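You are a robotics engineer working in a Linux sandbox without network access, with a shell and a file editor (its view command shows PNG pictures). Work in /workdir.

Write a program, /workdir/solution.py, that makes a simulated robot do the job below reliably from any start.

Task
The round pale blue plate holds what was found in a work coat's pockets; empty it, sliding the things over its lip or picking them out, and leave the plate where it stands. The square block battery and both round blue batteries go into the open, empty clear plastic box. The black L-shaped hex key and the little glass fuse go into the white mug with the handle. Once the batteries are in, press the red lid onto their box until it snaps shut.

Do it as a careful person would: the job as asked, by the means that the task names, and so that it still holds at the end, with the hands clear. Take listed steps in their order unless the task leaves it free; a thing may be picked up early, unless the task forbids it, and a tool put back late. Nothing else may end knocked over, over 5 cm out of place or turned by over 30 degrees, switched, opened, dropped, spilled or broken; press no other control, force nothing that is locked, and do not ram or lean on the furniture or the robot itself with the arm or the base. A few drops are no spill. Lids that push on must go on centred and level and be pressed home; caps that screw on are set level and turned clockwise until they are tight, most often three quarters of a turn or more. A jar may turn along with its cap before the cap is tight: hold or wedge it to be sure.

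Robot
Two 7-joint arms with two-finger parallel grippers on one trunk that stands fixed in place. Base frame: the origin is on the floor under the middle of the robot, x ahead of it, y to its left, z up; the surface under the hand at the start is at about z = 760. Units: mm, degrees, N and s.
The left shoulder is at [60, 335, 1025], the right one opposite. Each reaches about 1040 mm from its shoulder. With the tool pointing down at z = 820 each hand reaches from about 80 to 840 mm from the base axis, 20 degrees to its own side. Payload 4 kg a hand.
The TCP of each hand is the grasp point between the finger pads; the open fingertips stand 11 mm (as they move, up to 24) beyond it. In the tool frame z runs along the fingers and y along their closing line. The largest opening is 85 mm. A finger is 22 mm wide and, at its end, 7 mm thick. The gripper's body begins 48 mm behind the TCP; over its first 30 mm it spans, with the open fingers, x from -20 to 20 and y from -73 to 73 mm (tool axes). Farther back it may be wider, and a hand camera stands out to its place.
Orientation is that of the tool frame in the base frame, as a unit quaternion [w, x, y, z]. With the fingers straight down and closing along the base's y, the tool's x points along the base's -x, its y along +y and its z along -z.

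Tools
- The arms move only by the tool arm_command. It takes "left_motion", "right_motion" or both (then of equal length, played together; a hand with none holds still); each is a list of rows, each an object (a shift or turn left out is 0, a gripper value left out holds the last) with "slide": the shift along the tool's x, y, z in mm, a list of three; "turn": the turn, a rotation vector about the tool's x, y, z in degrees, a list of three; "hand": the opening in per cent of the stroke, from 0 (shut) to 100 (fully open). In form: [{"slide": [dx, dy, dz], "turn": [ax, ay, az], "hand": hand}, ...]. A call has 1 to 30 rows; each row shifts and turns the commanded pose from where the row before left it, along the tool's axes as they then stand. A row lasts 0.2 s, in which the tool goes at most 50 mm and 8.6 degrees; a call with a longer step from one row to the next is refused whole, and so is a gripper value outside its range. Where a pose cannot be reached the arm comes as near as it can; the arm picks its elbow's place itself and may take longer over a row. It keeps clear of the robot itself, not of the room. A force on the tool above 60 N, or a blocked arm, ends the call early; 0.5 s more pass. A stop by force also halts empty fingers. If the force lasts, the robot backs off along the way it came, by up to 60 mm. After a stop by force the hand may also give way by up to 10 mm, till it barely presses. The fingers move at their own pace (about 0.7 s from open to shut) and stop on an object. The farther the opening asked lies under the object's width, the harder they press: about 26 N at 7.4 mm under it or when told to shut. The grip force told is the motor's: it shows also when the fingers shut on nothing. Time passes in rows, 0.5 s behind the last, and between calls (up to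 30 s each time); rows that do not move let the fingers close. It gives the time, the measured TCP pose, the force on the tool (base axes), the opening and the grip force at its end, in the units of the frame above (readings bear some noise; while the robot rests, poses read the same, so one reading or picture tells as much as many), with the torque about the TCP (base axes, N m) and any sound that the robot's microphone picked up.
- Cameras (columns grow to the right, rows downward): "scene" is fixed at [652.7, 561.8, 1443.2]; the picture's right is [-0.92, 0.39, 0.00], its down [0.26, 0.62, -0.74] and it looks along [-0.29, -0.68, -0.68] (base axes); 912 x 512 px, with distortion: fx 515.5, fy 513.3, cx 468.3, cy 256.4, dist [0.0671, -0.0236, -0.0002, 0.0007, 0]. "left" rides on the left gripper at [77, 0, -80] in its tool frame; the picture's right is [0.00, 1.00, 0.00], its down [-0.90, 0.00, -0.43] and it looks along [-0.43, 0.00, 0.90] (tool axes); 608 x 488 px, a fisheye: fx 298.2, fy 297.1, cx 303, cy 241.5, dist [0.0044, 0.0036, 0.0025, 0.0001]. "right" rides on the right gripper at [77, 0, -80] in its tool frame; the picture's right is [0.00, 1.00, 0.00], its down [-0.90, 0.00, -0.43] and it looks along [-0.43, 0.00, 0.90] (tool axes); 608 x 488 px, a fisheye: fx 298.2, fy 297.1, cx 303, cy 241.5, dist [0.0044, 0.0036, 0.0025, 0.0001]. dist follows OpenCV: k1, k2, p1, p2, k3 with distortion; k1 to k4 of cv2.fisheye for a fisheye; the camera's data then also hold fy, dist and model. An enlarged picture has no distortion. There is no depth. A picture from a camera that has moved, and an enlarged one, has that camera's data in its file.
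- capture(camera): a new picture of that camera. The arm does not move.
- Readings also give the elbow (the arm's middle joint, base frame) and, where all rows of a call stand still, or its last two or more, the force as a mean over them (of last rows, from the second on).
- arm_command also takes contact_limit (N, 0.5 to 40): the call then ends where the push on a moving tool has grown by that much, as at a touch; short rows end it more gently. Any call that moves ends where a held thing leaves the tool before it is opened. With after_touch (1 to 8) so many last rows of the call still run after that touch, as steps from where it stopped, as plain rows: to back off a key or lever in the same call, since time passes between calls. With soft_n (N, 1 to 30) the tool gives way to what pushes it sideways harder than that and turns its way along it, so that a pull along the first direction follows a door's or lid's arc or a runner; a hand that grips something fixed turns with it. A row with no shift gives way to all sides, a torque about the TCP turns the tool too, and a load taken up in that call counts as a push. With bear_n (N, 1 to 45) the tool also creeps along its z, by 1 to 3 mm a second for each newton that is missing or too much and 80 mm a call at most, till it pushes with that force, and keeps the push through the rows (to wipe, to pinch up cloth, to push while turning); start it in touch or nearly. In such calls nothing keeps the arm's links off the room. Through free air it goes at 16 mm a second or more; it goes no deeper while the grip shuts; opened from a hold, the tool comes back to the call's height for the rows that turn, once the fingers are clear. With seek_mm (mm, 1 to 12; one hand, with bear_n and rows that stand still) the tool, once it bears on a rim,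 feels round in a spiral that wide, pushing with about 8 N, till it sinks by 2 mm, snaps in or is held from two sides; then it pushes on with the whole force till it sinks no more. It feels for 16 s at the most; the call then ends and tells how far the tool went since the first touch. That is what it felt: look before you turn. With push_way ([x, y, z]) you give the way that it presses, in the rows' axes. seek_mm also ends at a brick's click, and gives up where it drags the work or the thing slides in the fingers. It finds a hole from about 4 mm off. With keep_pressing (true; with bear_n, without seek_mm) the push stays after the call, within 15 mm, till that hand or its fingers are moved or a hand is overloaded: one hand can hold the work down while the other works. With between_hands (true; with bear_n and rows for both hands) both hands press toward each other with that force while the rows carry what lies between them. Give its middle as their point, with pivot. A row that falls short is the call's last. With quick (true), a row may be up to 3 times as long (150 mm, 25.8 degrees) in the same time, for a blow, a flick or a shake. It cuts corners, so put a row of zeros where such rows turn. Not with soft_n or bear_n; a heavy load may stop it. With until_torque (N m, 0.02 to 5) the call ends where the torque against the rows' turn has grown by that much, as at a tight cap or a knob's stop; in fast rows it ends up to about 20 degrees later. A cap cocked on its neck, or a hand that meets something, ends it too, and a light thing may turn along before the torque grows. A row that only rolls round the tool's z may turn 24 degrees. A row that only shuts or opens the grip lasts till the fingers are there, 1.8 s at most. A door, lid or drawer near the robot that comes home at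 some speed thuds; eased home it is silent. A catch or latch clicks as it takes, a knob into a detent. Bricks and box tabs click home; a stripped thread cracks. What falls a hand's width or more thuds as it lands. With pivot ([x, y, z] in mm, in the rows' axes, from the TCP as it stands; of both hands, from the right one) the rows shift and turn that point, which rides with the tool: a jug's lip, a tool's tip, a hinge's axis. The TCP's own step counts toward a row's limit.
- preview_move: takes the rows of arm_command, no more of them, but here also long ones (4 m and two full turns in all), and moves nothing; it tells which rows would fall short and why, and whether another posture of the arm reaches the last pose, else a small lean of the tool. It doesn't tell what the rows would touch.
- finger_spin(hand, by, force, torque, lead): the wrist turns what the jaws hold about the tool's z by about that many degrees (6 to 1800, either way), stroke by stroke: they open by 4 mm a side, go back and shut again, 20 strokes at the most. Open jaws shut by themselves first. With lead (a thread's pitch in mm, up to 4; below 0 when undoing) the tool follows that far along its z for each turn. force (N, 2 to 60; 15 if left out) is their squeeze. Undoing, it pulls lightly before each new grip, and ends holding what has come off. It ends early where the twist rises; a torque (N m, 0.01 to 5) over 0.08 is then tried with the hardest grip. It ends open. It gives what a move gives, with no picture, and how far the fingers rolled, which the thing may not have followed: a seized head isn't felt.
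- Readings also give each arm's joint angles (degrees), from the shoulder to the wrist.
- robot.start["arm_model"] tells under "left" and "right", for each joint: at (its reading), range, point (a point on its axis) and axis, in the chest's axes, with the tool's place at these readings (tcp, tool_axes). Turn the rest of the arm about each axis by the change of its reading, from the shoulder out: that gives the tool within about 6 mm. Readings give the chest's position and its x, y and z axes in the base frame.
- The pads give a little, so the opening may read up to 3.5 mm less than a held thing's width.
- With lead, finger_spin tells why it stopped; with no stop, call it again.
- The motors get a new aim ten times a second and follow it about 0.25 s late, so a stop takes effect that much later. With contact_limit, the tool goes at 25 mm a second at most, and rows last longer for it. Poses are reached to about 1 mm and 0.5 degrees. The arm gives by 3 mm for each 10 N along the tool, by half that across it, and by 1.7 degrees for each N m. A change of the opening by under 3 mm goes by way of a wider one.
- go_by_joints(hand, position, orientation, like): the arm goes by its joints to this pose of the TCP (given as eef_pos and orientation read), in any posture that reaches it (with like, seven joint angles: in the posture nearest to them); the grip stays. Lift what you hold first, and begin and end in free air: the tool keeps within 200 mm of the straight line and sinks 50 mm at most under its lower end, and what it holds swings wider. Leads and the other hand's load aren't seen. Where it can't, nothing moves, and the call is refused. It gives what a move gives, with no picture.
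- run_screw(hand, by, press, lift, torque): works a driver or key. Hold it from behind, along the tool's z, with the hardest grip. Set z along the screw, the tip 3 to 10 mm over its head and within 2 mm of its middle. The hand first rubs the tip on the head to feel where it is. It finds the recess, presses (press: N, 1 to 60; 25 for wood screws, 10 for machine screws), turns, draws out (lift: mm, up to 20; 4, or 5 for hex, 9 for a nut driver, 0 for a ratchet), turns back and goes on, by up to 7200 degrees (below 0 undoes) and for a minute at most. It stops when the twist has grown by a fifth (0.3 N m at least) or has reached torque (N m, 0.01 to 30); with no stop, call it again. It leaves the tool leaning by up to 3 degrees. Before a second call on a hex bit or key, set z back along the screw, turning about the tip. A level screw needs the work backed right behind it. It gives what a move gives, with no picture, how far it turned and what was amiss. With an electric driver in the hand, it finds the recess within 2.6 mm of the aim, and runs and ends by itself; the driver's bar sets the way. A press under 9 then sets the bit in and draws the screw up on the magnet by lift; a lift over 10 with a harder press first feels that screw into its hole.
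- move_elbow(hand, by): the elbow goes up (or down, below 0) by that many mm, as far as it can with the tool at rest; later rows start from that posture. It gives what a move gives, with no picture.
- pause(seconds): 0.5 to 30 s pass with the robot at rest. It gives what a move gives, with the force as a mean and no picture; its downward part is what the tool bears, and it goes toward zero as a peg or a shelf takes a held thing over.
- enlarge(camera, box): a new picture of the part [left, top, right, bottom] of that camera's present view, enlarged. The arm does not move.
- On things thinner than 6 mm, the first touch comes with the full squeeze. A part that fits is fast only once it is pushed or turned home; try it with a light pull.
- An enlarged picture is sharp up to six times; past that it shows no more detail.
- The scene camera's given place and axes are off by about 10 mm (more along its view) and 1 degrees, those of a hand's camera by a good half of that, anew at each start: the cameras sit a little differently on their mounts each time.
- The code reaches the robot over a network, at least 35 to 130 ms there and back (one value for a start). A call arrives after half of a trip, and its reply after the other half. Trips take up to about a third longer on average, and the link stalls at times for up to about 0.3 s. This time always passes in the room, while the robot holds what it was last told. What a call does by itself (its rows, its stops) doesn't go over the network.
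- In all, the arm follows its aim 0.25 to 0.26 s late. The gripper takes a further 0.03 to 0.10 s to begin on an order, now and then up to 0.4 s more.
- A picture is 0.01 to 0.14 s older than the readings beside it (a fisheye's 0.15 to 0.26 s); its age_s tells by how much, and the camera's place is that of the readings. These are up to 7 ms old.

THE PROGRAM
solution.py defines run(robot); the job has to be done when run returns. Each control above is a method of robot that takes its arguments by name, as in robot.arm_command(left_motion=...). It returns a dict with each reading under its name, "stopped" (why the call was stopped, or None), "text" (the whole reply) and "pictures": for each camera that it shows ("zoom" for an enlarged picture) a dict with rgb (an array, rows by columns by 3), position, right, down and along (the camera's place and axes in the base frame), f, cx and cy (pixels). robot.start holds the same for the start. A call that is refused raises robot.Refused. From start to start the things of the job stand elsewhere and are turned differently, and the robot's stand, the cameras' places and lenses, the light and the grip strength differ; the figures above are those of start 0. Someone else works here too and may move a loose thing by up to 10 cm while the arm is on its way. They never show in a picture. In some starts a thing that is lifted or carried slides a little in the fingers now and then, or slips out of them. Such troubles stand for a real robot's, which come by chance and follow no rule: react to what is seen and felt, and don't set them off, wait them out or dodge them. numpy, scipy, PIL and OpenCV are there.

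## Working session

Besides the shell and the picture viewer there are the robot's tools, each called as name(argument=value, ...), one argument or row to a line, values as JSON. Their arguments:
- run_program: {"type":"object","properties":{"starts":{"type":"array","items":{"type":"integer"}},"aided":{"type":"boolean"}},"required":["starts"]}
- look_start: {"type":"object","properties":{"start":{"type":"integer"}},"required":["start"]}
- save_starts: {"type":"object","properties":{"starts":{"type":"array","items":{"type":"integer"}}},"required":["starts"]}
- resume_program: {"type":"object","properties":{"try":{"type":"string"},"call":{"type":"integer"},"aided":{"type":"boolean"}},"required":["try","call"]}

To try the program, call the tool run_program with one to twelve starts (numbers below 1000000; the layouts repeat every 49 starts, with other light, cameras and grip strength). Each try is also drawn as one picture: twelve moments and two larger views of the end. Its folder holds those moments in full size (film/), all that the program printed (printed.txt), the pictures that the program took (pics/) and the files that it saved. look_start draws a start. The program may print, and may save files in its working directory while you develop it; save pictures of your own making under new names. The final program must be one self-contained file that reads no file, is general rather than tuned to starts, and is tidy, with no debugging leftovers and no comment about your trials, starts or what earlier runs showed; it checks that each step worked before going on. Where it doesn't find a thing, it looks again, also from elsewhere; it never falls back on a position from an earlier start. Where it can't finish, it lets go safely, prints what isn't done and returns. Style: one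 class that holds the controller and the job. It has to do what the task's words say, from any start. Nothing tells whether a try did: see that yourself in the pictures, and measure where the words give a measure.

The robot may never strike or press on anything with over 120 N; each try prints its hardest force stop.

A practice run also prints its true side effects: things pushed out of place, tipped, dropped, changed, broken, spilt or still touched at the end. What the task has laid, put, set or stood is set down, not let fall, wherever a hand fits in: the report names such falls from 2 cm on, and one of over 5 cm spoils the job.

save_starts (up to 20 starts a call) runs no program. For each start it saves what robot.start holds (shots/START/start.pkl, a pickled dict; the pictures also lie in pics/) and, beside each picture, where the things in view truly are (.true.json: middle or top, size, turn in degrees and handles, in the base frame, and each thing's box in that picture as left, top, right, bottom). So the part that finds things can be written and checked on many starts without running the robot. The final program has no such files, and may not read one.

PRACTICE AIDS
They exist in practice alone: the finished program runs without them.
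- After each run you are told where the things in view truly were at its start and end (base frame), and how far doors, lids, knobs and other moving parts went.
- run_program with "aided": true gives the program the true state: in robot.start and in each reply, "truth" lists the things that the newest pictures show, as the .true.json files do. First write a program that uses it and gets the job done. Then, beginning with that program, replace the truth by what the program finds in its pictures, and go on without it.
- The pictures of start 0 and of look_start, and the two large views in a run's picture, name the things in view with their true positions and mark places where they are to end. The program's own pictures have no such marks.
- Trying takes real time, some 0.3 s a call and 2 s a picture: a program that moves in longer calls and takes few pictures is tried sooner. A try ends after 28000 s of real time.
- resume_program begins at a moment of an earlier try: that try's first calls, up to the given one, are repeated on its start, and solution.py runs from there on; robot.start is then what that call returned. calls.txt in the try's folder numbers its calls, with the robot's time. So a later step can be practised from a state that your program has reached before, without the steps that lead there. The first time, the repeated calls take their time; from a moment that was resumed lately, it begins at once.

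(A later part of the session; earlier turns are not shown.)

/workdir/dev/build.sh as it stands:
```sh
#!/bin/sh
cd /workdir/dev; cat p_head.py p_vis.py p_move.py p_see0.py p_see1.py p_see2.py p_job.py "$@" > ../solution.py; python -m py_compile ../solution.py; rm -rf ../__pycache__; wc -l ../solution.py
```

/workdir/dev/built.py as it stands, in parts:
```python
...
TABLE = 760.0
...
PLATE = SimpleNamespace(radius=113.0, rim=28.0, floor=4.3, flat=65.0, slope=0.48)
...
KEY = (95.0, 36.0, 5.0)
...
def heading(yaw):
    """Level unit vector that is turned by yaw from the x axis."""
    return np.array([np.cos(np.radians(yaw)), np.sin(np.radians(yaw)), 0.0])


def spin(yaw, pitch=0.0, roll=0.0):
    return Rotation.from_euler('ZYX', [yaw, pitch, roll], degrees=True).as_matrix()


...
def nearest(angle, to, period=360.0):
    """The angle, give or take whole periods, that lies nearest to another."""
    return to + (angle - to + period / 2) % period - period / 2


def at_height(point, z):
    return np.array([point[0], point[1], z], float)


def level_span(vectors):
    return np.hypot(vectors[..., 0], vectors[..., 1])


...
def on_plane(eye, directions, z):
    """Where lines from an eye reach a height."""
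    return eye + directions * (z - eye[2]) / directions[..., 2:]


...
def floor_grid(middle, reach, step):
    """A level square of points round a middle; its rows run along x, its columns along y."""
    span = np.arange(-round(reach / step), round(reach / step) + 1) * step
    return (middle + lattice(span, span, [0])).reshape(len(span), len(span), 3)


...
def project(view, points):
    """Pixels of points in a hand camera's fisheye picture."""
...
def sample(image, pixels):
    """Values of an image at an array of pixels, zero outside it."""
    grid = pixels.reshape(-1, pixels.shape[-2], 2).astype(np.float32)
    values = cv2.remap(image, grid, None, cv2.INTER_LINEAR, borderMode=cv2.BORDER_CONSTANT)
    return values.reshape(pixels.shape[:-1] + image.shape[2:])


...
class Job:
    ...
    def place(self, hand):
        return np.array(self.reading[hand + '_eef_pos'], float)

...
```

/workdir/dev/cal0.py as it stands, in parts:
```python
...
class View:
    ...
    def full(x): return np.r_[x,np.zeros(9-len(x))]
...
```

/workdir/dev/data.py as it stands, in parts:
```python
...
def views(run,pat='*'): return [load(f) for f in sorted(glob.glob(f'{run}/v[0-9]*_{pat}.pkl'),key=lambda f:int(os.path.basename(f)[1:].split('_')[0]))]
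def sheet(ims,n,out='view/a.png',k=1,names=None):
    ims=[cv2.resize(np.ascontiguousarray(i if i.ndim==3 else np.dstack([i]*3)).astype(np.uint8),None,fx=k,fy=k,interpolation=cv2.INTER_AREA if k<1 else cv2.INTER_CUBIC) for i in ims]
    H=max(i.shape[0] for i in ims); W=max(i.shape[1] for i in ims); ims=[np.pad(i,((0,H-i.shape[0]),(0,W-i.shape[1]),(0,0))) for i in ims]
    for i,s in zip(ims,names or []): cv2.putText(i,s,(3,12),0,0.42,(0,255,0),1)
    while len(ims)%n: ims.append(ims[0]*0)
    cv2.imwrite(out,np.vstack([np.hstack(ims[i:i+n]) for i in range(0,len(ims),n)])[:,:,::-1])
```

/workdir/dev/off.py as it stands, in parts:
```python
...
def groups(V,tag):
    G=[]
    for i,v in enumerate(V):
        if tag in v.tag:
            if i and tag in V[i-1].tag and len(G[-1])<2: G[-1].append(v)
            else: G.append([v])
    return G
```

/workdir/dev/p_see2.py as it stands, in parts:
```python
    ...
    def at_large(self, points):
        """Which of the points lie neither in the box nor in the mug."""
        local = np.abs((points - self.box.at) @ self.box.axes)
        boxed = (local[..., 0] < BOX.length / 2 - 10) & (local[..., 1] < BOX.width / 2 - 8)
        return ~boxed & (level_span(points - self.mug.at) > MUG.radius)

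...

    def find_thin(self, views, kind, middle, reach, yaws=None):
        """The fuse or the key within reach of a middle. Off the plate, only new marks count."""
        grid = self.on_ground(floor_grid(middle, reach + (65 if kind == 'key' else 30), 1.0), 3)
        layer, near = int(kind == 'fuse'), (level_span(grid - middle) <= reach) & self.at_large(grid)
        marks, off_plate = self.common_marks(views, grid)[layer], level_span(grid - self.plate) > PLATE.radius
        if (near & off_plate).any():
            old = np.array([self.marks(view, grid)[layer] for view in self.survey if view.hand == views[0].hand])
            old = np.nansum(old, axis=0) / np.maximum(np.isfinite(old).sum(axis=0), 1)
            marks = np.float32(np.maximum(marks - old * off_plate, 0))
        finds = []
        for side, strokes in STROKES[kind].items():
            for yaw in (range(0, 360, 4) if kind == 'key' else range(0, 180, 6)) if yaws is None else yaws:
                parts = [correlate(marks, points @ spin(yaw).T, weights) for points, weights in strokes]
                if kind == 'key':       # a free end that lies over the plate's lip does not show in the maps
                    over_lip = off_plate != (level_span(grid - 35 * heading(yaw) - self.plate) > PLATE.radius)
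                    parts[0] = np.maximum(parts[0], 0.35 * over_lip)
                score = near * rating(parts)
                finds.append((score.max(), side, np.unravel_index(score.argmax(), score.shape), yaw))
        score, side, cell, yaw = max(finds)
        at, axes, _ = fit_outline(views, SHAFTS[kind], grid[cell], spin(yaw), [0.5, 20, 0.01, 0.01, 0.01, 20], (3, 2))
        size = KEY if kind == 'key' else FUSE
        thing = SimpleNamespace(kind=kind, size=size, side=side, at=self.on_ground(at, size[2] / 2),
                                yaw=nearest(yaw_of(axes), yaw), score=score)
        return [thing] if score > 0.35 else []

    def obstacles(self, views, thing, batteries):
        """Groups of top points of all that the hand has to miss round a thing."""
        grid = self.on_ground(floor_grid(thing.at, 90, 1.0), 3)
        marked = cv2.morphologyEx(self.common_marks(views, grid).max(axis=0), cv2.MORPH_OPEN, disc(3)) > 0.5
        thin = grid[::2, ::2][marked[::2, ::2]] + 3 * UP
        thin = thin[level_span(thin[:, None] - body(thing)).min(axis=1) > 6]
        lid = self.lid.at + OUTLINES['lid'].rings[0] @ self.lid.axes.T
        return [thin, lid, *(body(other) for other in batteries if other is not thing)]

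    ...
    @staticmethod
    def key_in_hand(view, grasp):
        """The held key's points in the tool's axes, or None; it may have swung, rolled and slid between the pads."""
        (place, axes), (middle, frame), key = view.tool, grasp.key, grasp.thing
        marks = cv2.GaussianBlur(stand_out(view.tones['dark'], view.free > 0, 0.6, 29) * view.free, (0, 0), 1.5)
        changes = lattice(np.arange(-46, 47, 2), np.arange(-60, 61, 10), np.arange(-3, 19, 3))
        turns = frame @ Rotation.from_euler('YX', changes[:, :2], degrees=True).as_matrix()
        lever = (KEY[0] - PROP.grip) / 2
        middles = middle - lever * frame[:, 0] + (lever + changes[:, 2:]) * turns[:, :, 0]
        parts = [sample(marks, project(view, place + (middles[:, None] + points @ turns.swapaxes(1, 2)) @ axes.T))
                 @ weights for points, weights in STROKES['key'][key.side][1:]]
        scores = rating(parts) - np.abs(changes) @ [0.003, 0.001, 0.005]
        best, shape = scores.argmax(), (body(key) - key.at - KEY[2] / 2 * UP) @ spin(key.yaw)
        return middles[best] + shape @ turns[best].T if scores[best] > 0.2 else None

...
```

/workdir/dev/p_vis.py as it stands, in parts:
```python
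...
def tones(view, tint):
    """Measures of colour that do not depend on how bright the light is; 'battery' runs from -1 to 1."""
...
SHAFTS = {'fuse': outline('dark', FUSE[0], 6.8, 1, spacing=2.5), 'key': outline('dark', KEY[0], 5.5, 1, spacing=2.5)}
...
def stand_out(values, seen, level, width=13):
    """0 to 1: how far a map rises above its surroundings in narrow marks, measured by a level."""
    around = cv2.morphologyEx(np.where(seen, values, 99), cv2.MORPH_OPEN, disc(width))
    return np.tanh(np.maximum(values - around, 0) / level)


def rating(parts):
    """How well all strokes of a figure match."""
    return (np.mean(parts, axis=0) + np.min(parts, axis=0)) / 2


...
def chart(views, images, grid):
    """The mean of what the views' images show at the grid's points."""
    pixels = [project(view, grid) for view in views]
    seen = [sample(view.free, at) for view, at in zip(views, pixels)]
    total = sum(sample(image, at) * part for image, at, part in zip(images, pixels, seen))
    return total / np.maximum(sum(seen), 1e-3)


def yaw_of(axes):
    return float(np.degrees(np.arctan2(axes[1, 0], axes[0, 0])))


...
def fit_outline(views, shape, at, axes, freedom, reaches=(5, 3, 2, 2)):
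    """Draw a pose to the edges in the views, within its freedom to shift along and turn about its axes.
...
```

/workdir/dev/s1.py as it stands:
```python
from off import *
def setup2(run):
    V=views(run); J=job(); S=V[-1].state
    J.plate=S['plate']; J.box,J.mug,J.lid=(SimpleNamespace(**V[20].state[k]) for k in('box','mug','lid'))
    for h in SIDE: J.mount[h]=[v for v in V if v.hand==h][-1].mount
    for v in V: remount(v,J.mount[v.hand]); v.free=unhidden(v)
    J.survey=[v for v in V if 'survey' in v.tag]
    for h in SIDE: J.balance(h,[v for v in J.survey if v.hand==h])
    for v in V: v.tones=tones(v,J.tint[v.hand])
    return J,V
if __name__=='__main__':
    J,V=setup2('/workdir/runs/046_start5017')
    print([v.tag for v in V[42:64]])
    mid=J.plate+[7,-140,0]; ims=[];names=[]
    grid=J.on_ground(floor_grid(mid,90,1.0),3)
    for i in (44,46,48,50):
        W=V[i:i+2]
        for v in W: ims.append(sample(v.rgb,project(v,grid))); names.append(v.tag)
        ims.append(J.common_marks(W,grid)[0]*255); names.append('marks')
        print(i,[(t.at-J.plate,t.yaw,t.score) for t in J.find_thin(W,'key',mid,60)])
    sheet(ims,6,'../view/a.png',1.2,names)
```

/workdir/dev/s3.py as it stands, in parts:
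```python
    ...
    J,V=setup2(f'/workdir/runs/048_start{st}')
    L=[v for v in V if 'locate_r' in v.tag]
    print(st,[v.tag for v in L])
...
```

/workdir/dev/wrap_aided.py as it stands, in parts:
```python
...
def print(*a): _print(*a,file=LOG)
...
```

View /workdir/view/a.png

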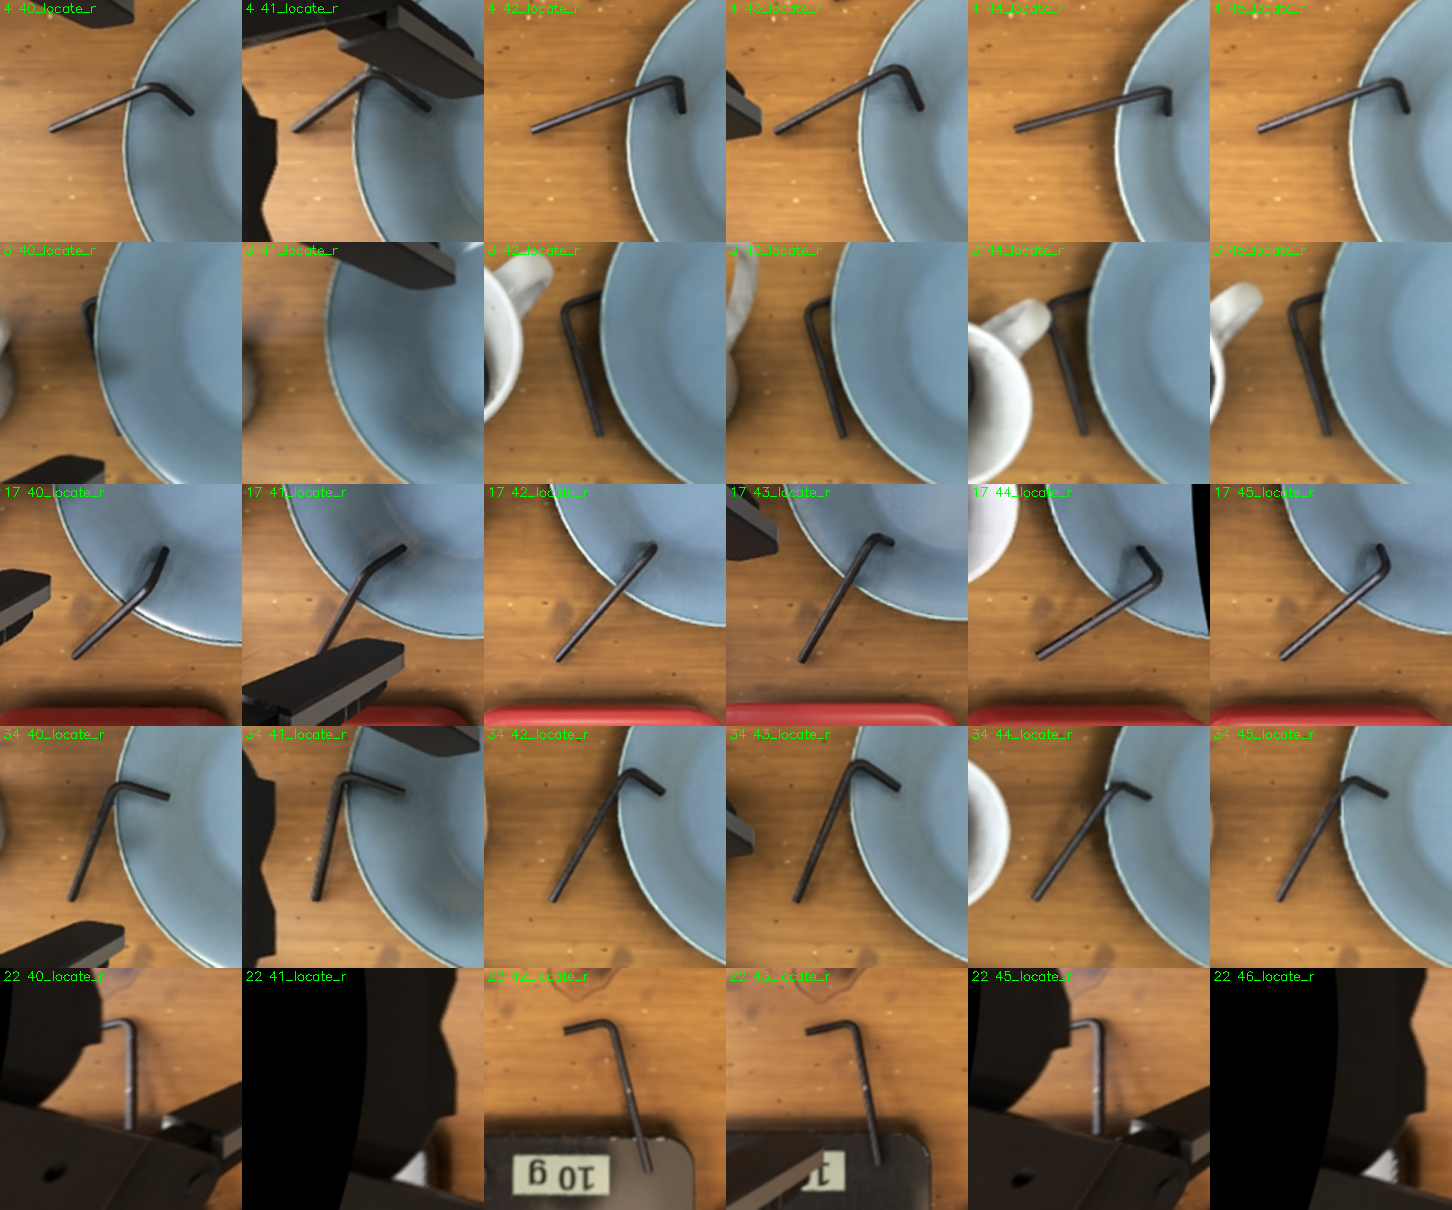

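```bash
cd /workdir; cp -r dev dev_old7
cd dev; python - <<'E'
import re
def sub(f,a,b):
    s=open(f).read(); assert s.count(a)==1,(f,a,s.count(a)); open(f,'w').write(s.replace(a,b))
sub('p_vis.py','''def rating(parts):''','''def dark_lines(view, width):
    """0 to 1: the dark marks of a picture that are narrower than so many pixels."""
    return cv2.GaussianBlur(stand_out(view.tones['dark'], view.free > 0, 0.6, width) * view.free, (0, 0), 1.5)


def rating(parts):''')
f=[f for f in('p_see0.py','p_see1.py','p_see2.py') if 'def key_in_hand' in open(f).read()][0]
sub(f,"marks = cv2.GaussianBlur(stand_out(view.tones['dark'], view.free > 0, 0.6, 29) * view.free, (0, 0), 1.5)","marks = dark_lines(view, 29)")
f=[f for f in('p_see0.py','p_see1.py','p_see2.py') if 'def find_thin' in open(f).read()][0]
sub(f,"yaw=nearest(yaw_of(axes), yaw), score=score)","yaw=nearest(yaw_of(axes), yaw), score=score, slope=None)")
sub(f,'''    def obstacles(self''','''    def find_leaning_key(self, views, middle, reach, yaws=range(0, 360, 3), slopes=range(0, 31, 5)):
        """The key's long leg as a new line that starts on the table and may rise; given as if it lay flat."""
        survey = [view for view in self.survey if view.hand == views[0].hand]
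        new, old = ([dark_lines(view, 13 * view.focal[0] / (view.place[2] - TABLE - 30)) for view in group]
                    for group in (views, survey))
        grid = floor_grid(at_height(middle, TABLE + KEY[2] / 2), reach + KEY[0] / 2, 2.0)
        fresh = chart(views, new, grid) - chart(survey, old, grid) > 0.5
        feet = grid[fresh & (level_span(grid - self.plate) > PLATE.radius) & self.at_large(grid)]
        if not len(feet):
            return []
        along, weights = np.r_[-8, 2:83:8][:, None], np.r_[-0.2, np.full(11, 1 / 11)]
        finds = []
        for yaw, slope in product(yaws, slopes):
            scores = chart(views, new, feet[:, None] + along * spin(yaw, -slope)[:, 0]) @ weights
            finds.append((scores.max(), scores.argmax(), yaw, slope))
        score, foot, yaw, slope = max(finds)
        axes = spin(yaw, -slope)
        score -= chart(survey, old, feet[foot] + along * axes[:, 0]) @ weights
        at, axes, _ = fit_outline(views, SHAFTS['key'], feet[foot] + (KEY[0] / 2 - 2) * axes[:, 0], axes,
                                  [0.5, 20, 0.01, 0.01, 0.01, 20], (3, 2))
        yaw = nearest(yaw_of(axes), yaw)
        at = at_height(at + KEY[0] / 2 * (heading(yaw) - axes[:, 0]), TABLE + KEY[2] / 2)
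        thing = SimpleNamespace(kind='key', size=KEY, side=0, at=at, yaw=yaw, score=score, slope=slope)
        return [thing] if score > 0.0 else []

    def obstacles(self''')
E
cat > s4.py <<'E'
from s1 import *
ims=[];names=[]
for run in sorted(glob.glob('/workdir/runs/04[78]*')):
    J,V=setup2(run)
    G=groups(V,'locate_r')[2:]
    for W in G[:4]:
        k=W[-1].known['hex key']
        eye=(W[0].place+W[1].place)/2; mid=at_height(eye-[22,-12,0],TABLE)
        t=time.time(); F=J.find_leaning_key(W,mid,160 if eye[2]<1020 else 260); t=time.time()-t
        T=J.find_thin(W,'key',mid,160)
        print(run[-11:],W[0].tag,round(t,1),[(f.at-J.plate,round(f.yaw),f.slope,round(float(f.score),2)) for f in F],'thin',[round(float(f.score),2) for f in T],'| true',np.array(k['centre'])-J.plate,k['yaw'],k['tilt'],flush=True)
        if F and F[0].score>0.4:
            f=F[0]; foot=f.at-47.5*heading(f.yaw); grid=floor_grid(f.at,70,1.0)
            v=W[0]; im=v.rgb.copy()
            for p in project(v,foot+np.arange(0,96,12)[:,None]*spin(f.yaw,-f.slope)[:,0]): cv2.circle(im,tuple(np.rint(p).astype(int)),1,(0,255,0),-1)
            ims.append(sample(im,project(v,grid))); names.append('%s %s %.2f'%(run[-11:].replace('start',''),v.tag[:2],f.score))
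sheet(ims,7,'../view/a.png',1.4,names)
E
python s4.py
```

```text
047_start14 40_locate_r 0.7 [(array([  -2.7, -194.9,    2.5]), 318, 0, 0.83)] thin [] | true [ -16.  -207.8    2. ] 137.0 0
047_start14 42_locate_r 0.9 [(array([  -5.7, -197.1,    2.5]), 138, 0, 0.88)] thin [0.76] | true [ -16.  -207.8    2. ] 137.0 0
047_start17 40_locate_r 0.3 [(array([-97.9, 166.7,   2.5]), 314, 30, 0.51)] thin [] | true [ -30.8 -136.  -758. ] 37.0 0
047_start17 42_locate_r 0.2 [(array([ 45.3, 151.6,   2.5]), 212, 20, 0.24)] thin [] | true [ -30.8 -136.  -758. ] 37.0 0
047_start17 44_locate_r 0.1 [] thin [] | true [ -30.8 -136.  -758. ] 37.0 0
047_start17 46_locate_r 0.5 [(array([-66.6, 278.5,   2.5]), 260, 30, 0.24)] thin [] | true [ -30.8 -136.  -758. ] 37.0 0
047_start22 40_locate_r 0.2 [(array([-99. , 166.5,   2.5]), 306, 30, 0.45)] thin [] | true [-390.5 -175.6 -758. ] 40.0 0
047_start22 42_locate_r 0.2 [(array([  95.2, -234.9,    2.5]), 239, 30, 0.59)] thin [] | true [-390.5 -175.6 -758. ] 40.0 0
047_start22 44_locate_r 0.2 [(array([ -63.7, -256.9,    2.5]), 18, 15, 0.14)] thin [] | true [-390.5 -175.6 -758. ] 40.0 0
047_start22 46_locate_r 0.4 [(array([-82.4, 150.6,   2.5]), 98, 0, 0.13)] thin [] | true [-390.5 -175.6 -758. ] 40.0 0
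047_start25 40_locate_r 0.3 [(array([-99. , 163.6,   2.5]), 309, 30, 0.54)] thin [] | true [-121.4 -124.7    5. ] 109.0 3
047_start25 42_locate_r 0.3 [(array([-106. , -119.7,    2.5]), 109, 5, 0.69)] thin [0.52] | true [-121.4 -124.7    5. ] 109.0 3
047_start34 40_locate_r 0.6 [(array([-99.5, 170.1,   2.5]), 301, 30, 0.5)] thin [] | true [-99.2 -62.   12. ] 65.0 85
047_start34 42_locate_r 0.3 [(array([-98.1, -65.4,   2.5]), 61, 0, 0.69)] thin [] | true [-99.2 -62.   12. ] 65.0 85
047_start34 44_locate_r 0.1 [] thin [] | true [-99.2 -62.   12. ] 65.0 85
047_start34 46_locate_r 0.4 [(array([-82.8, 150.6,   2.5]), 98, 0, 0.12)] thin [] | true [-99.2 -62.   12. ] 65.0 85
/047_start4 40_locate_r 0.3 [(array([-98.1, 165.8,   2.5]), 301, 30, 0.5)] thin [] | true [-262.2 -236.2 -758. ] -22.0 0
/047_start4 42_locate_r 0.2 [(array([80.5, 78.3,  2.5]), 170, 30, 0.06)] thin [] | true [-262.2 -236.2 -758. ] -22.0 0
/047_start4 44_locate_r 0.2 [(array([ 164.2, -372.9,    2.5]), 138, 0, 0.11)] thin [] | true [-262.2 -236.2 -758. ] -22.0 0
/047_start4 46_locate_r 1.0 [(array([ 231.9, -181.1,    2.5]), 165, 15, 0.86)] thin [] | true [-262.2 -236.2 -758. ] -22.0 0
/047_start8 40_locate_r 0.4 [(array([-100.3,  167.9,    2.5]), 306, 30, 0.58)] thin [] | true [-132.4 -110.5  -12. ] 121.0 100
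/047_start8 42_locate_r 0.3 [(array([-132.6, -113.1,    2.5]), 121, 0, 0.65)] thin [] | true [-134.4 -111.5  -12. ] 121.0 88
/047_start8 44_locate_r 0.3 [(array([-132.4, -114.1,    2.5]), 122, 0, 0.55)] thin [] | true [-131.4 -110.5  -12. ] 121.0 104
/047_start8 46_locate_r 0.7 [(array([ 253.5, -173.4,    2.5]), 156, 25, 0.85)] thin [] | true [-134.4 -111.5  -12. ] 121.0 87
048_start17 40_locate_r 0.3 [(array([-97.3, 165.1,   2.5]), 304, 30, 0.47)] thin [] | true [ 97.7 -73.9   9. ] 140.0 89
048_start17 42_locate_r 0.4 [(array([ 99.2, -76.2,   2.5]), 141, 25, 0.75)] thin [] | true [ 97.7 -73.9   9. ] 140.0 89
048_start17 44_locate_r 0.2 [(array([103.8, -70.9,   2.5]), 130, 10, 0.51)] thin [] | true [ 97.7 -73.9   9. ] 140.0 89
048_start17 46_locate_r 0.4 [(array([ 98.7, -74.3,   2.5]), 142, 25, 0.71)] thin [] | true [ 97.7 -73.9   9. ] 140.0 89
048_start22 40_locate_r 0.2 [(array([-99.4, 166.6,   2.5]), 306, 30, 0.44)] thin [] | true [  87.4 -244.5   14. ] -166.0 14
048_start22 42_locate_r 0.5 [(array([  87.6, -229.1,    2.5]), 14, 10, 0.68)] thin [0.37] | true [  87.4 -244.5   14. ] -166.0 14
048_start22 45_locate_r 0.2 [(array([-99.6, 166.6,   2.5]), 307, 30, 0.44)] thin [] | true [  87.4 -244.5   14. ] -166.0 14
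048_start22 47_locate_r 0.6 [(array([  87.5, -229.3,    2.5]), 14, 10, 0.67)] thin [0.37] | true [  87.4 -244.5   14. ] -166.0 14
048_start34 40_locate_r 0.5 [(array([  22. , -130.1,    2.5]), 154, 15, 0.69)] thin [] | true [  27.1 -116.1   11. ] 152.0 145
048_start34 42_locate_r 0.2 [(array([  21.7, -128.7,    2.5]), 152, 20, 0.68)] thin [] | true [  27.1 -116.1   11. ] 152.0 145
048_start34 44_locate_r 0.2 [(array([  21.5, -129.3,    2.5]), 152, 20, 0.52)] thin [] | true [  27.1 -116.1   11. ] 152.0 145
048_start34 46_locate_r 0.5 [(array([  21.4, -130.1,    2.5]), 155, 15, 0.63)] thin [] | true [  27.1 -116.1   11. ] 152.0 145
048_start35 40_locate_r 0.3 [(array([ 97. , -91.3,   2.5]), 86, 20, 0.73)] thin [] | true [ 84.2 -88.1  11. ] 86.0 35
048_start35 42_locate_r 0.3 [(array([ 97.6, -89.6,   2.5]), 86, 20, 0.75)] thin [] | true [ 84.2 -88.1  11. ] 86.0 35
/048_start4 40_locate_r 0.3 [(array([-97.9, 165.2,   2.5]), 310, 30, 0.52)] thin [] | true [ -17.2 -122.2   10. ] 106.0 119
/048_start4 42_locate_r 0.2 [(array([ -23.6, -123.6,    2.5]), 109, 25, 0.69)] thin [] | true [ -17.2 -122.2   10. ] 106.0 119
/048_start4 44_locate_r 0.4 [(array([ -24.5, -124.6,    2.5]), 106, 15, 0.59)] thin [] | true [ -17.2 -122.2   10. ] 106.0 119
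/048_start4 46_locate_r 0.7 [(array([ 229.5, -180.6,    2.5]), 165, 15, 0.88)] thin [] | true [ -17.2 -122.2   10. ] 106.0 119
/048_start8 40_locate_r 0.3 [(array([131.1, 137.1,   2.5]), 127, 0, 0.13)] thin [] | true [  17.9 -103.3    2. ] -163.0 180
/048_start8 42_locate_r 0.2 [(array([  26.8, -117.2,    2.5]), 17, 0, 0.43)] thin [] | true [  17.9 -103.3    2. ] -163.0 180
/048_start8 44_locate_r 0.3 [(array([  22.3, -116.7,    2.5]), -2, 30, 0.3)] thin [] | true [  17.9 -103.3    2. ] -163.0 180
/048_start8 46_locate_r 0.7 [(array([ 253.8, -172.1,    2.5]), 157, 25, 0.82)] thin [] | true [  17.9 -103.3    2. ] -163.0 180
```

View /workdir/view/a.png

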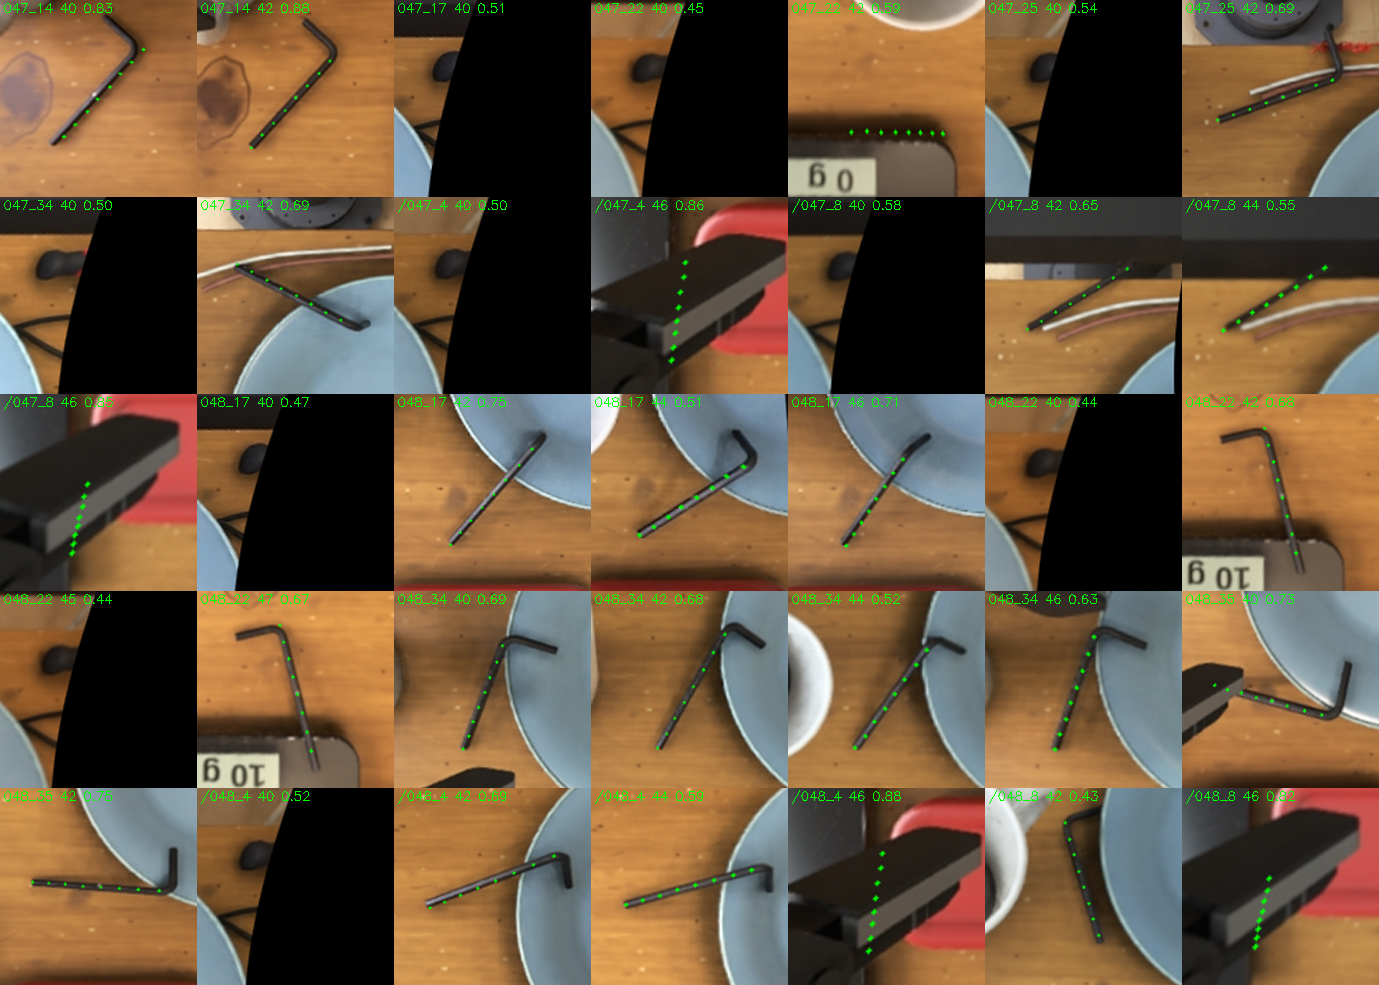

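```bash
cd /workdir/dev; python - <<'E'
f=[f for f in('p_see0.py','p_see1.py','p_see2.py') if 'def find_thin' in open(f).read()][0]
s=open(f).read(); a=s.index('    def find_leaning_key'); b=s.index('    def obstacles(self')
s=s[:a]+'''    def find_leaning_key(self, views, middle, reach, yaws=range(0, 360, 3), slopes=range(0, 31, 5)):
        """The key's long leg as a new dark line that starts on the table and may rise; given as if it lay flat."""
        lines = [dark_lines(view, 13 * view.focal[0] / (view.place[2] - TABLE - 30)) for view in views]
        survey = [view for view in self.survey if view.hand == views[0].hand]
        shades = [np.clip(2 * (view.tones['dark'] - np.median(view.tones['dark'][view.free > 0])) - 1, 0, 1)
                  for view in survey]

        def marked(points):
            return np.mean([sample(image, project(view, points)) for view, image in zip(views, lines)], axis=0)

        grid = floor_grid(at_height(middle, TABLE + KEY[2] / 2), reach + KEY[0] / 2, 2.0)
        fresh = marked(grid) - chart(survey, shades, grid) > 0.5
        feet = grid[fresh & (level_span(grid - self.plate) > PLATE.radius) & self.at_large(grid)]
        if not len(feet):
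            return []
        along, weights, finds = np.r_[-8, 2:83:8][:, None], np.r_[-0.2, np.full(11, 1 / 11)], []
        for yaw, slope in product(yaws, slopes):
            scores = marked(feet[:, None] + along * spin(yaw, -slope)[:, 0]) @ weights
            finds.append((scores.max(), scores.argmax(), yaw, slope))
        score, foot, yaw, slope = max(finds)
        axes = spin(yaw, -slope)
        score -= chart(survey, shades, feet[foot] + along * axes[:, 0]) @ weights
        at, axes, share = fit_outline(views, SHAFTS['key'], feet[foot] + (KEY[0] / 2 - 2) * axes[:, 0], axes,
                                  [0.5, 20, 0.01, 0.01, 0.01, 20], (3, 2))
        yaw = nearest(yaw_of(axes), yaw)
        at = at_height(at + KEY[0] / 2 * (heading(yaw) - axes[:, 0]), TABLE + KEY[2] / 2)
        thing = SimpleNamespace(kind='key', size=KEY, side=0, at=at, yaw=yaw, score=score, slope=slope, share=share)
        return [thing] if score > 0.0 else []

'''+s[b:]
open(f,'w').write(s)
E
sed -i 's/round(float(f.score),2)) for f in F\]/round(float(f.score),2),round(float(f.share),2)) for f in F]/; s/F\[0\].score>0.4/F[0].score>0.35/' s4.py; python s4.py | sed 's/array//; s/_locate_r//' | cut -c1-150
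```

```text
047_start14 40 0.3 [] thin [] | true [ -16.  -207.8    2. ] 137.0 0
047_start14 42 0.4 [(([  -5.7, -197.1,    2.5]), 138, 0, 0.69, 0.92)] thin [0.76] | true [ -16.  -207.8    2. ] 137.0 0
047_start17 40 0.3 [] thin [] | true [ -30.8 -136.  -758. ] 37.0 0
047_start17 42 0.3 [(([-125.5,  -47.1,    2.5]), 276, 0, 0.48, 0.66)] thin [] | true [ -30.8 -136.  -758. ] 37.0 0
047_start17 44 0.4 [] thin [] | true [ -30.8 -136.  -758. ] 37.0 0
047_start17 46 0.5 [(([-81.9, 148.8,   2.5]), 96, 0, 0.33, 0.59)] thin [] | true [ -30.8 -136.  -758. ] 37.0 0
047_start22 40 0.3 [(([152.5,  99.7,   2.5]), 120, 0, 0.03, 0.57)] thin [] | true [-390.5 -175.6 -758. ] 40.0 0
047_start22 42 0.2 [(([  -1.1, -117.2,    2.5]), 193, 25, 0.58, 0.64)] thin [] | true [-390.5 -175.6 -758. ] 40.0 0
047_start22 44 0.3 [(([-108.6,  -42.5,    2.5]), 295, 30, 0.44, 0.59)] thin [] | true [-390.5 -175.6 -758. ] 40.0 0
047_start22 46 0.6 [(([-82. , 149. ,   2.5]), 97, 0, 0.33, 0.6)] thin [] | true [-390.5 -175.6 -758. ] 40.0 0
047_start25 40 0.2 [] thin [] | true [-121.4 -124.7    5. ] 109.0 3
047_start25 42 0.4 [(([-106. , -119.7,    2.5]), 109, 5, 0.85, 0.91)] thin [0.52] | true [-121.4 -124.7    5. ] 109.0 3
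047_start34 40 0.3 [] thin [] | true [-99.2 -62.   12. ] 65.0 85
047_start34 42 0.2 [(([-98.1, -65.4,   2.5]), 61, 0, 0.78, 0.53)] thin [] | true [-99.2 -62.   12. ] 65.0 85
047_start34 44 0.3 [(([162.8, -98.2,   2.5]), 90, 0, 0.0, 0.94)] thin [] | true [-99.2 -62.   12. ] 65.0 85
047_start34 46 0.7 [(([-82.4, 148.9,   2.5]), 97, 0, 0.23, 0.61)] thin [] | true [-99.2 -62.   12. ] 65.0 85
/047_start4 40 0.4 [] thin [] | true [-262.2 -236.2 -758. ] -22.0 0
/047_start4 42 0.2 [(([-109.5,  -40.7,    2.5]), 291, 30, 0.45, 0.54)] thin [] | true [-262.2 -236.2 -758. ] -22.0 0
/047_start4 44 0.2 [(([-108.1,  -42.7,    2.5]), 297, 30, 0.5, 0.58)] thin [] | true [-262.2 -236.2 -758. ] -22.0 0
/047_start4 46 0.5 [(([-82. , 149.4,   2.5]), 96, 0, 0.22, 0.63)] thin [] | true [-262.2 -236.2 -758. ] -22.0 0
/047_start8 40 0.2 [] thin [] | true [-132.4 -110.5  -12. ] 121.0 100
/047_start8 42 0.2 [(([-132.6, -113.1,    2.5]), 121, 0, 0.59, 0.73)] thin [] | true [-134.4 -111.5  -12. ] 121.0 88
/047_start8 44 0.3 [(([-132.4, -114.1,    2.5]), 122, 0, 0.49, 0.72)] thin [] | true [-131.4 -110.5  -12. ] 121.0 104
/047_start8 46 0.5 [(([-52.3, 128.9,   2.5]), 258, 20, 0.47, 0.87)] thin [] | true [-134.4 -111.5  -12. ] 121.0 87
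048_start17 40 0.3 [] thin [] | true [ 97.7 -73.9   9. ] 140.0 89
048_start17 42 0.2 [(([ 99.2, -76.2,   2.5]), 141, 25, 0.78, 0.65)] thin [] | true [ 97.7 -73.9   9. ] 140.0 89
048_start17 44 0.3 [(([162.3, -91.3,   2.5]), 91, 0, 0.04, 0.89)] thin [] | true [ 97.7 -73.9   9. ] 140.0 89
048_start17 46 0.6 [(([-51.6, 128.7,   2.5]), 259, 20, 0.49, 0.84)] thin [] | true [ 97.7 -73.9   9. ] 140.0 89
048_start22 40 0.2 [(([154.1,  97.8,   2.5]), 120, 0, 0.04, 0.54)] thin [] | true [  87.4 -244.5   14. ] -166.0 14
048_start22 42 0.4 [(([  87.6, -229.1,    2.5]), 14, 10, 0.52, 0.74)] thin [0.37] | true [  87.4 -244.5   14. ] -166.0 14
048_start22 45 0.2 [(([153.7,  98.8,   2.5]), 117, 0, 0.0, 0.59)] thin [] | true [  87.4 -244.5   14. ] -166.0 14
048_start22 47 0.4 [(([  87.5, -229.3,    2.5]), 14, 10, 0.51, 0.79)] thin [0.37] | true [  87.4 -244.5   14. ] -166.0 14
048_start34 40 0.5 [(([   6.1, -120.2,    2.5]), 148, 25, 0.63, 0.77)] thin [] | true [  27.1 -116.1   11. ] 152.0 145
048_start34 42 0.7 [(([  21.7, -128.7,    2.5]), 152, 20, 0.77, 0.92)] thin [] | true [  27.1 -116.1   11. ] 152.0 145
048_start34 44 0.5 [(([ 163.3, -107.9,    2.5]), 91, 0, 0.09, 0.88)] thin [] | true [  27.1 -116.1   11. ] 152.0 145
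048_start34 46 0.7 [(([-81.3, 149.2,   2.5]), 96, 0, 0.34, 0.61)] thin [] | true [  27.1 -116.1   11. ] 152.0 145
048_start35 40 0.4 [(([154. ,  97.9,   2.5]), 118, 0, 0.0, 0.62)] thin [] | true [ 84.2 -88.1  11. ] 86.0 35
048_start35 42 0.4 [(([ 97.6, -89.6,   2.5]), 86, 20, 0.8, 0.94)] thin [] | true [ 84.2 -88.1  11. ] 86.0 35
/048_start4 40 0.2 [(([150.9,  77.6,   2.5]), 151, 20, 0.03, 0.46)] thin [] | true [ -17.2 -122.2   10. ] 106.0 119
/048_start4 42 0.3 [(([ -24.9, -123.3,    2.5]), 106, 25, 0.74, 0.89)] thin [] | true [ -17.2 -122.2   10. ] 106.0 119
/048_start4 44 0.4 [(([ -24.5, -124.6,    2.5]), 106, 15, 0.64, 0.71)] thin [] | true [ -17.2 -122.2   10. ] 106.0 119
/048_start4 46 0.5 [(([-81.9, 149.2,   2.5]), 96, 0, 0.02, 0.64)] thin [] | true [ -17.2 -122.2   10. ] 106.0 119
/048_start8 40 0.3 [] thin [] | true [  17.9 -103.3    2. ] -163.0 180
/048_start8 42 0.4 [(([ 162. , -102. ,    2.5]), 93, 5, 0.01, 0.87)] thin [] | true [  17.9 -103.3    2. ] -163.0 180
/048_start8 44 0.3 [(([ 163.9, -107.7,    2.5]), 91, 0, 0.07, 0.89)] thin [] | true [  17.9 -103.3    2. ] -163.0 180
/048_start8 46 0.5 [(([-81.7, 149.7,   2.5]), 97, 0, 0.38, 0.66)] thin [] | true [  17.9 -103.3    2. ] -163.0 180
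```

```bash
cd /workdir/dev; python - <<'E'
f=[f for f in('p_see0.py','p_see1.py','p_see2.py') if 'def find_thin' in open(f).read()][0]
s=open(f).read(); a=s.index('    def find_leaning_key'); b=s.index('    def obstacles(self')
s=s[:a]+'''    def find_leaning_key(self, views, middle, reach, yaws=range(0, 360, 3), slopes=range(0, 31, 5)):
        """The key's long leg as a new dark line that starts on the table and may rise; given as if it lay flat."""
        level = TABLE + KEY[2] / 2
        grid = floor_grid(at_height(middle, level), reach + 100, 1.0)
        new = 1 - self.old_marks(views[0].hand, grid)[0]
        maps = [cv2.GaussianBlur(np.nan_to_num(self.marks(view, grid)[0]) * new, (0, 0), 1.2) for view in views]

        def marked(points):
            cells = [on_plane(view.place, points - view.place, level) - grid[0, 0] for view in views]
            return np.min([sample(marks, at[..., 1::-1]) for marks, at in zip(maps, cells)], axis=0)

        feet = grid[::2, ::2][marked(grid[::2, ::2]) > 0.5]
        feet = feet[(level_span(feet - self.plate) > PLATE.radius) & self.at_large(feet)]
        if not len(feet):
            return []
        along, weights, finds = np.r_[-8, 2:83:8][:, None], np.r_[-0.2, np.full(11, 1 / 11)], []
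        for yaw, slope in product(yaws, slopes):
            scores = marked(feet[:, None] + along * spin(yaw, -slope)[:, 0]) @ weights
            finds.append((scores.max(), scores.argmax(), yaw, slope))
        score, foot, yaw, slope = max(finds)
        axes = spin(yaw, -slope)
        at, axes, share = fit_outline(views, SHAFTS['key'], feet[foot] + (KEY[0] / 2 - 2) * axes[:, 0], axes,
                                  [0.5, 20, 0.01, 0.01, 0.01, 20], (3, 2))
        yaw = nearest(yaw_of(axes), yaw)
        at = at_height(at + KEY[0] / 2 * (heading(yaw) - axes[:, 0]), level)
        thing = SimpleNamespace(kind='key', size=KEY, side=0, at=at, yaw=yaw, score=score, slope=slope, share=share)
        return [thing] if score > 0.0 else []

'''+s[b:]
old='''            old = np.array([self.marks(view, grid)[layer] for view in self.survey if view.hand == views[0].hand])
            old = np.nansum(old, axis=0) / np.maximum(np.isfinite(old).sum(axis=0), 1)
            marks = np.float32(np.maximum(marks - old * off_plate, 0))
'''
assert old in s
s=s.replace(old,'''            marks = np.float32(np.maximum(marks - self.old_marks(views[0].hand, grid)[layer] * off_plate, 0))
''')
s=s.replace('''    def find_thin(self''','''    def old_marks(self, hand, grid):
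        """The marks that the survey showed, as a mean over the views that saw them."""
        old = np.array([self.marks(view, grid) for view in self.survey if view.hand == hand])
        return np.nansum(old, axis=0) / np.maximum(np.isfinite(old).sum(axis=0), 1)

    def find_thin(self''')
open(f,'w').write(s)
E
python s4.py | sed 's/array//; s/_locate_r//' | cut -c1-150 | grep -v '\[\] thin \[\]'
```

```text
047_start14 42 0.4 [(([  30.2, -229.8,    2.5]), 318, 0, 0.47, 0.49)] thin [0.76] | true [ -16.  -207.8    2. ] 137.0 0
047_start17 44 0.8 [(([ 130.5, -307.3,    2.5]), 258, 30, 0.17, 0.24)] thin [] | true [ -30.8 -136.  -758. ] 37.0 0
047_start17 46 0.8 [(([125.6,  69. ,   2.5]), 317, 5, 0.35, 0.49)] thin [] | true [ -30.8 -136.  -758. ] 37.0 0
047_start22 42 0.4 [(([ 113. , -255.7,    2.5]), 164, 30, 0.14, 0.46)] thin [] | true [-390.5 -175.6 -758. ] 40.0 0
047_start22 44 0.8 [(([ 130.6, -307.2,    2.5]), 258, 20, 0.15, 0.28)] thin [] | true [-390.5 -175.6 -758. ] 40.0 0
047_start22 46 0.8 [(([-122.7,  223.1,    2.5]), 96, 5, 0.31, 0.74)] thin [] | true [-390.5 -175.6 -758. ] 40.0 0
047_start25 42 0.5 [(([-107.3, -118.3,    2.5]), 110, 0, 0.72, 0.91)] thin [0.52] | true [-121.4 -124.7    5. ] 109.0 3
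047_start34 42 0.4 [(([-98.1, -65.4,   2.5]), 61, 0, 0.47, 0.53)] thin [] | true [-99.2 -62.   12. ] 65.0 85
047_start34 44 0.8 [(([ 126.9, -307.9,    2.5]), 255, 30, 0.15, 0.29)] thin [] | true [-99.2 -62.   12. ] 65.0 85
047_start34 46 0.9 [(([-113.6,  167.2,    2.5]), 283, 10, 0.34, 0.72)] thin [] | true [-99.2 -62.   12. ] 65.0 85
/047_start4 44 0.8 [(([ 129. , -308.6,    2.5]), 258, 30, 0.15, 0.26)] thin [] | true [-262.2 -236.2 -758. ] -22.0 0
/047_start4 46 0.8 [(([ 84.8, 138.4,   2.5]), 105, 5, 0.32, 0.57)] thin [] | true [-262.2 -236.2 -758. ] -22.0 0
/047_start8 42 0.5 [(([-134. , -110.8,    2.5]), 121, 0, 0.62, 0.7)] thin [] | true [-134.4 -111.5  -12. ] 121.0 88
/047_start8 44 0.9 [(([-115.1, -141.9,    2.5]), 302, 0, 0.56, 0.63)] thin [] | true [-131.4 -110.5  -12. ] 121.0 104
/047_start8 46 1.0 [(([121.6,  73.2,   2.5]), 318, 5, 0.33, 0.47)] thin [] | true [-134.4 -111.5  -12. ] 121.0 87
048_start17 40 0.4 [(([ 92.2, -68.3,   2.5]), 138, 30, 0.32, 0.61)] thin [] | true [ 97.7 -73.9   9. ] 140.0 89
048_start17 42 0.4 [(([ 97.4, -74.1,   2.5]), 143, 25, 0.61, 0.56)] thin [] | true [ 97.7 -73.9   9. ] 140.0 89
048_start17 44 0.9 [(([ 87.2, -59.4,   2.5]), 141, 20, 0.27, 0.51)] thin [] | true [ 97.7 -73.9   9. ] 140.0 89
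048_start17 46 1.0 [(([ 98.7, -74.3,   2.5]), 142, 25, 0.55, 0.59)] thin [] | true [ 97.7 -73.9   9. ] 140.0 89
048_start22 42 0.6 [(([  91.5, -226.7,    2.5]), 16, 15, 0.58, 0.61)] thin [0.37] | true [  87.4 -244.5   14. ] -166.0 14
048_start22 47 0.5 [(([  87.4, -229. ,    2.5]), 14, 5, 0.59, 0.76)] thin [0.37] | true [  87.4 -244.5   14. ] -166.0 14
048_start34 40 0.4 [(([   1.5, -115.9,    2.5]), 146, 30, 0.27, 0.72)] thin [] | true [  27.1 -116.1   11. ] 152.0 145
048_start34 42 0.5 [(([  21.7, -128.7,    2.5]), 152, 20, 0.5, 0.92)] thin [] | true [  27.1 -116.1   11. ] 152.0 145
048_start34 44 0.8 [(([  21.5, -129.3,    2.5]), 152, 20, 0.41, 0.88)] thin [] | true [  27.1 -116.1   11. ] 152.0 145
048_start34 46 0.9 [(([  20.6, -129.9,    2.5]), 155, 15, 0.5, 0.9)] thin [] | true [  27.1 -116.1   11. ] 152.0 145
048_start35 40 0.5 [(([100.8, -51. ,   2.5]), 93, 30, 0.14, 0.62)] thin [] | true [ 84.2 -88.1  11. ] 86.0 35
048_start35 42 0.4 [(([ 98.4, -89.8,   2.5]), 85, 25, 0.61, 0.84)] thin [] | true [ 84.2 -88.1  11. ] 86.0 35
/048_start4 42 0.4 [(([ -24.9, -123.3,    2.5]), 106, 25, 0.44, 0.89)] thin [] | true [ -17.2 -122.2   10. ] 106.0 119
/048_start4 44 0.8 [(([ -25. , -122.7,    2.5]), 106, 15, 0.44, 0.66)] thin [] | true [ -17.2 -122.2   10. ] 106.0 119
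/048_start4 46 0.8 [(([-117.5,  225.5,    2.5]), 88, 15, 0.34, 0.68)] thin [] | true [ -17.2 -122.2   10. ] 106.0 119
/048_start8 42 0.4 [(([  28.6, -116.6,    2.5]), 17, 0, 0.31, 0.82)] thin [] | true [  17.9 -103.3    2. ] -163.0 180
/048_start8 44 0.7 [(([  23.1, -117.7,    2.5]), 17, 0, 0.19, 0.74)] thin [] | true [  17.9 -103.3    2. ] -163.0 180
/048_start8 46 1.0 [(([ 19.3, 146.7,   2.5]), 17, 5, 0.32, 0.54)] thin [] | true [  17.9 -103.3    2. ] -163.0 180
```

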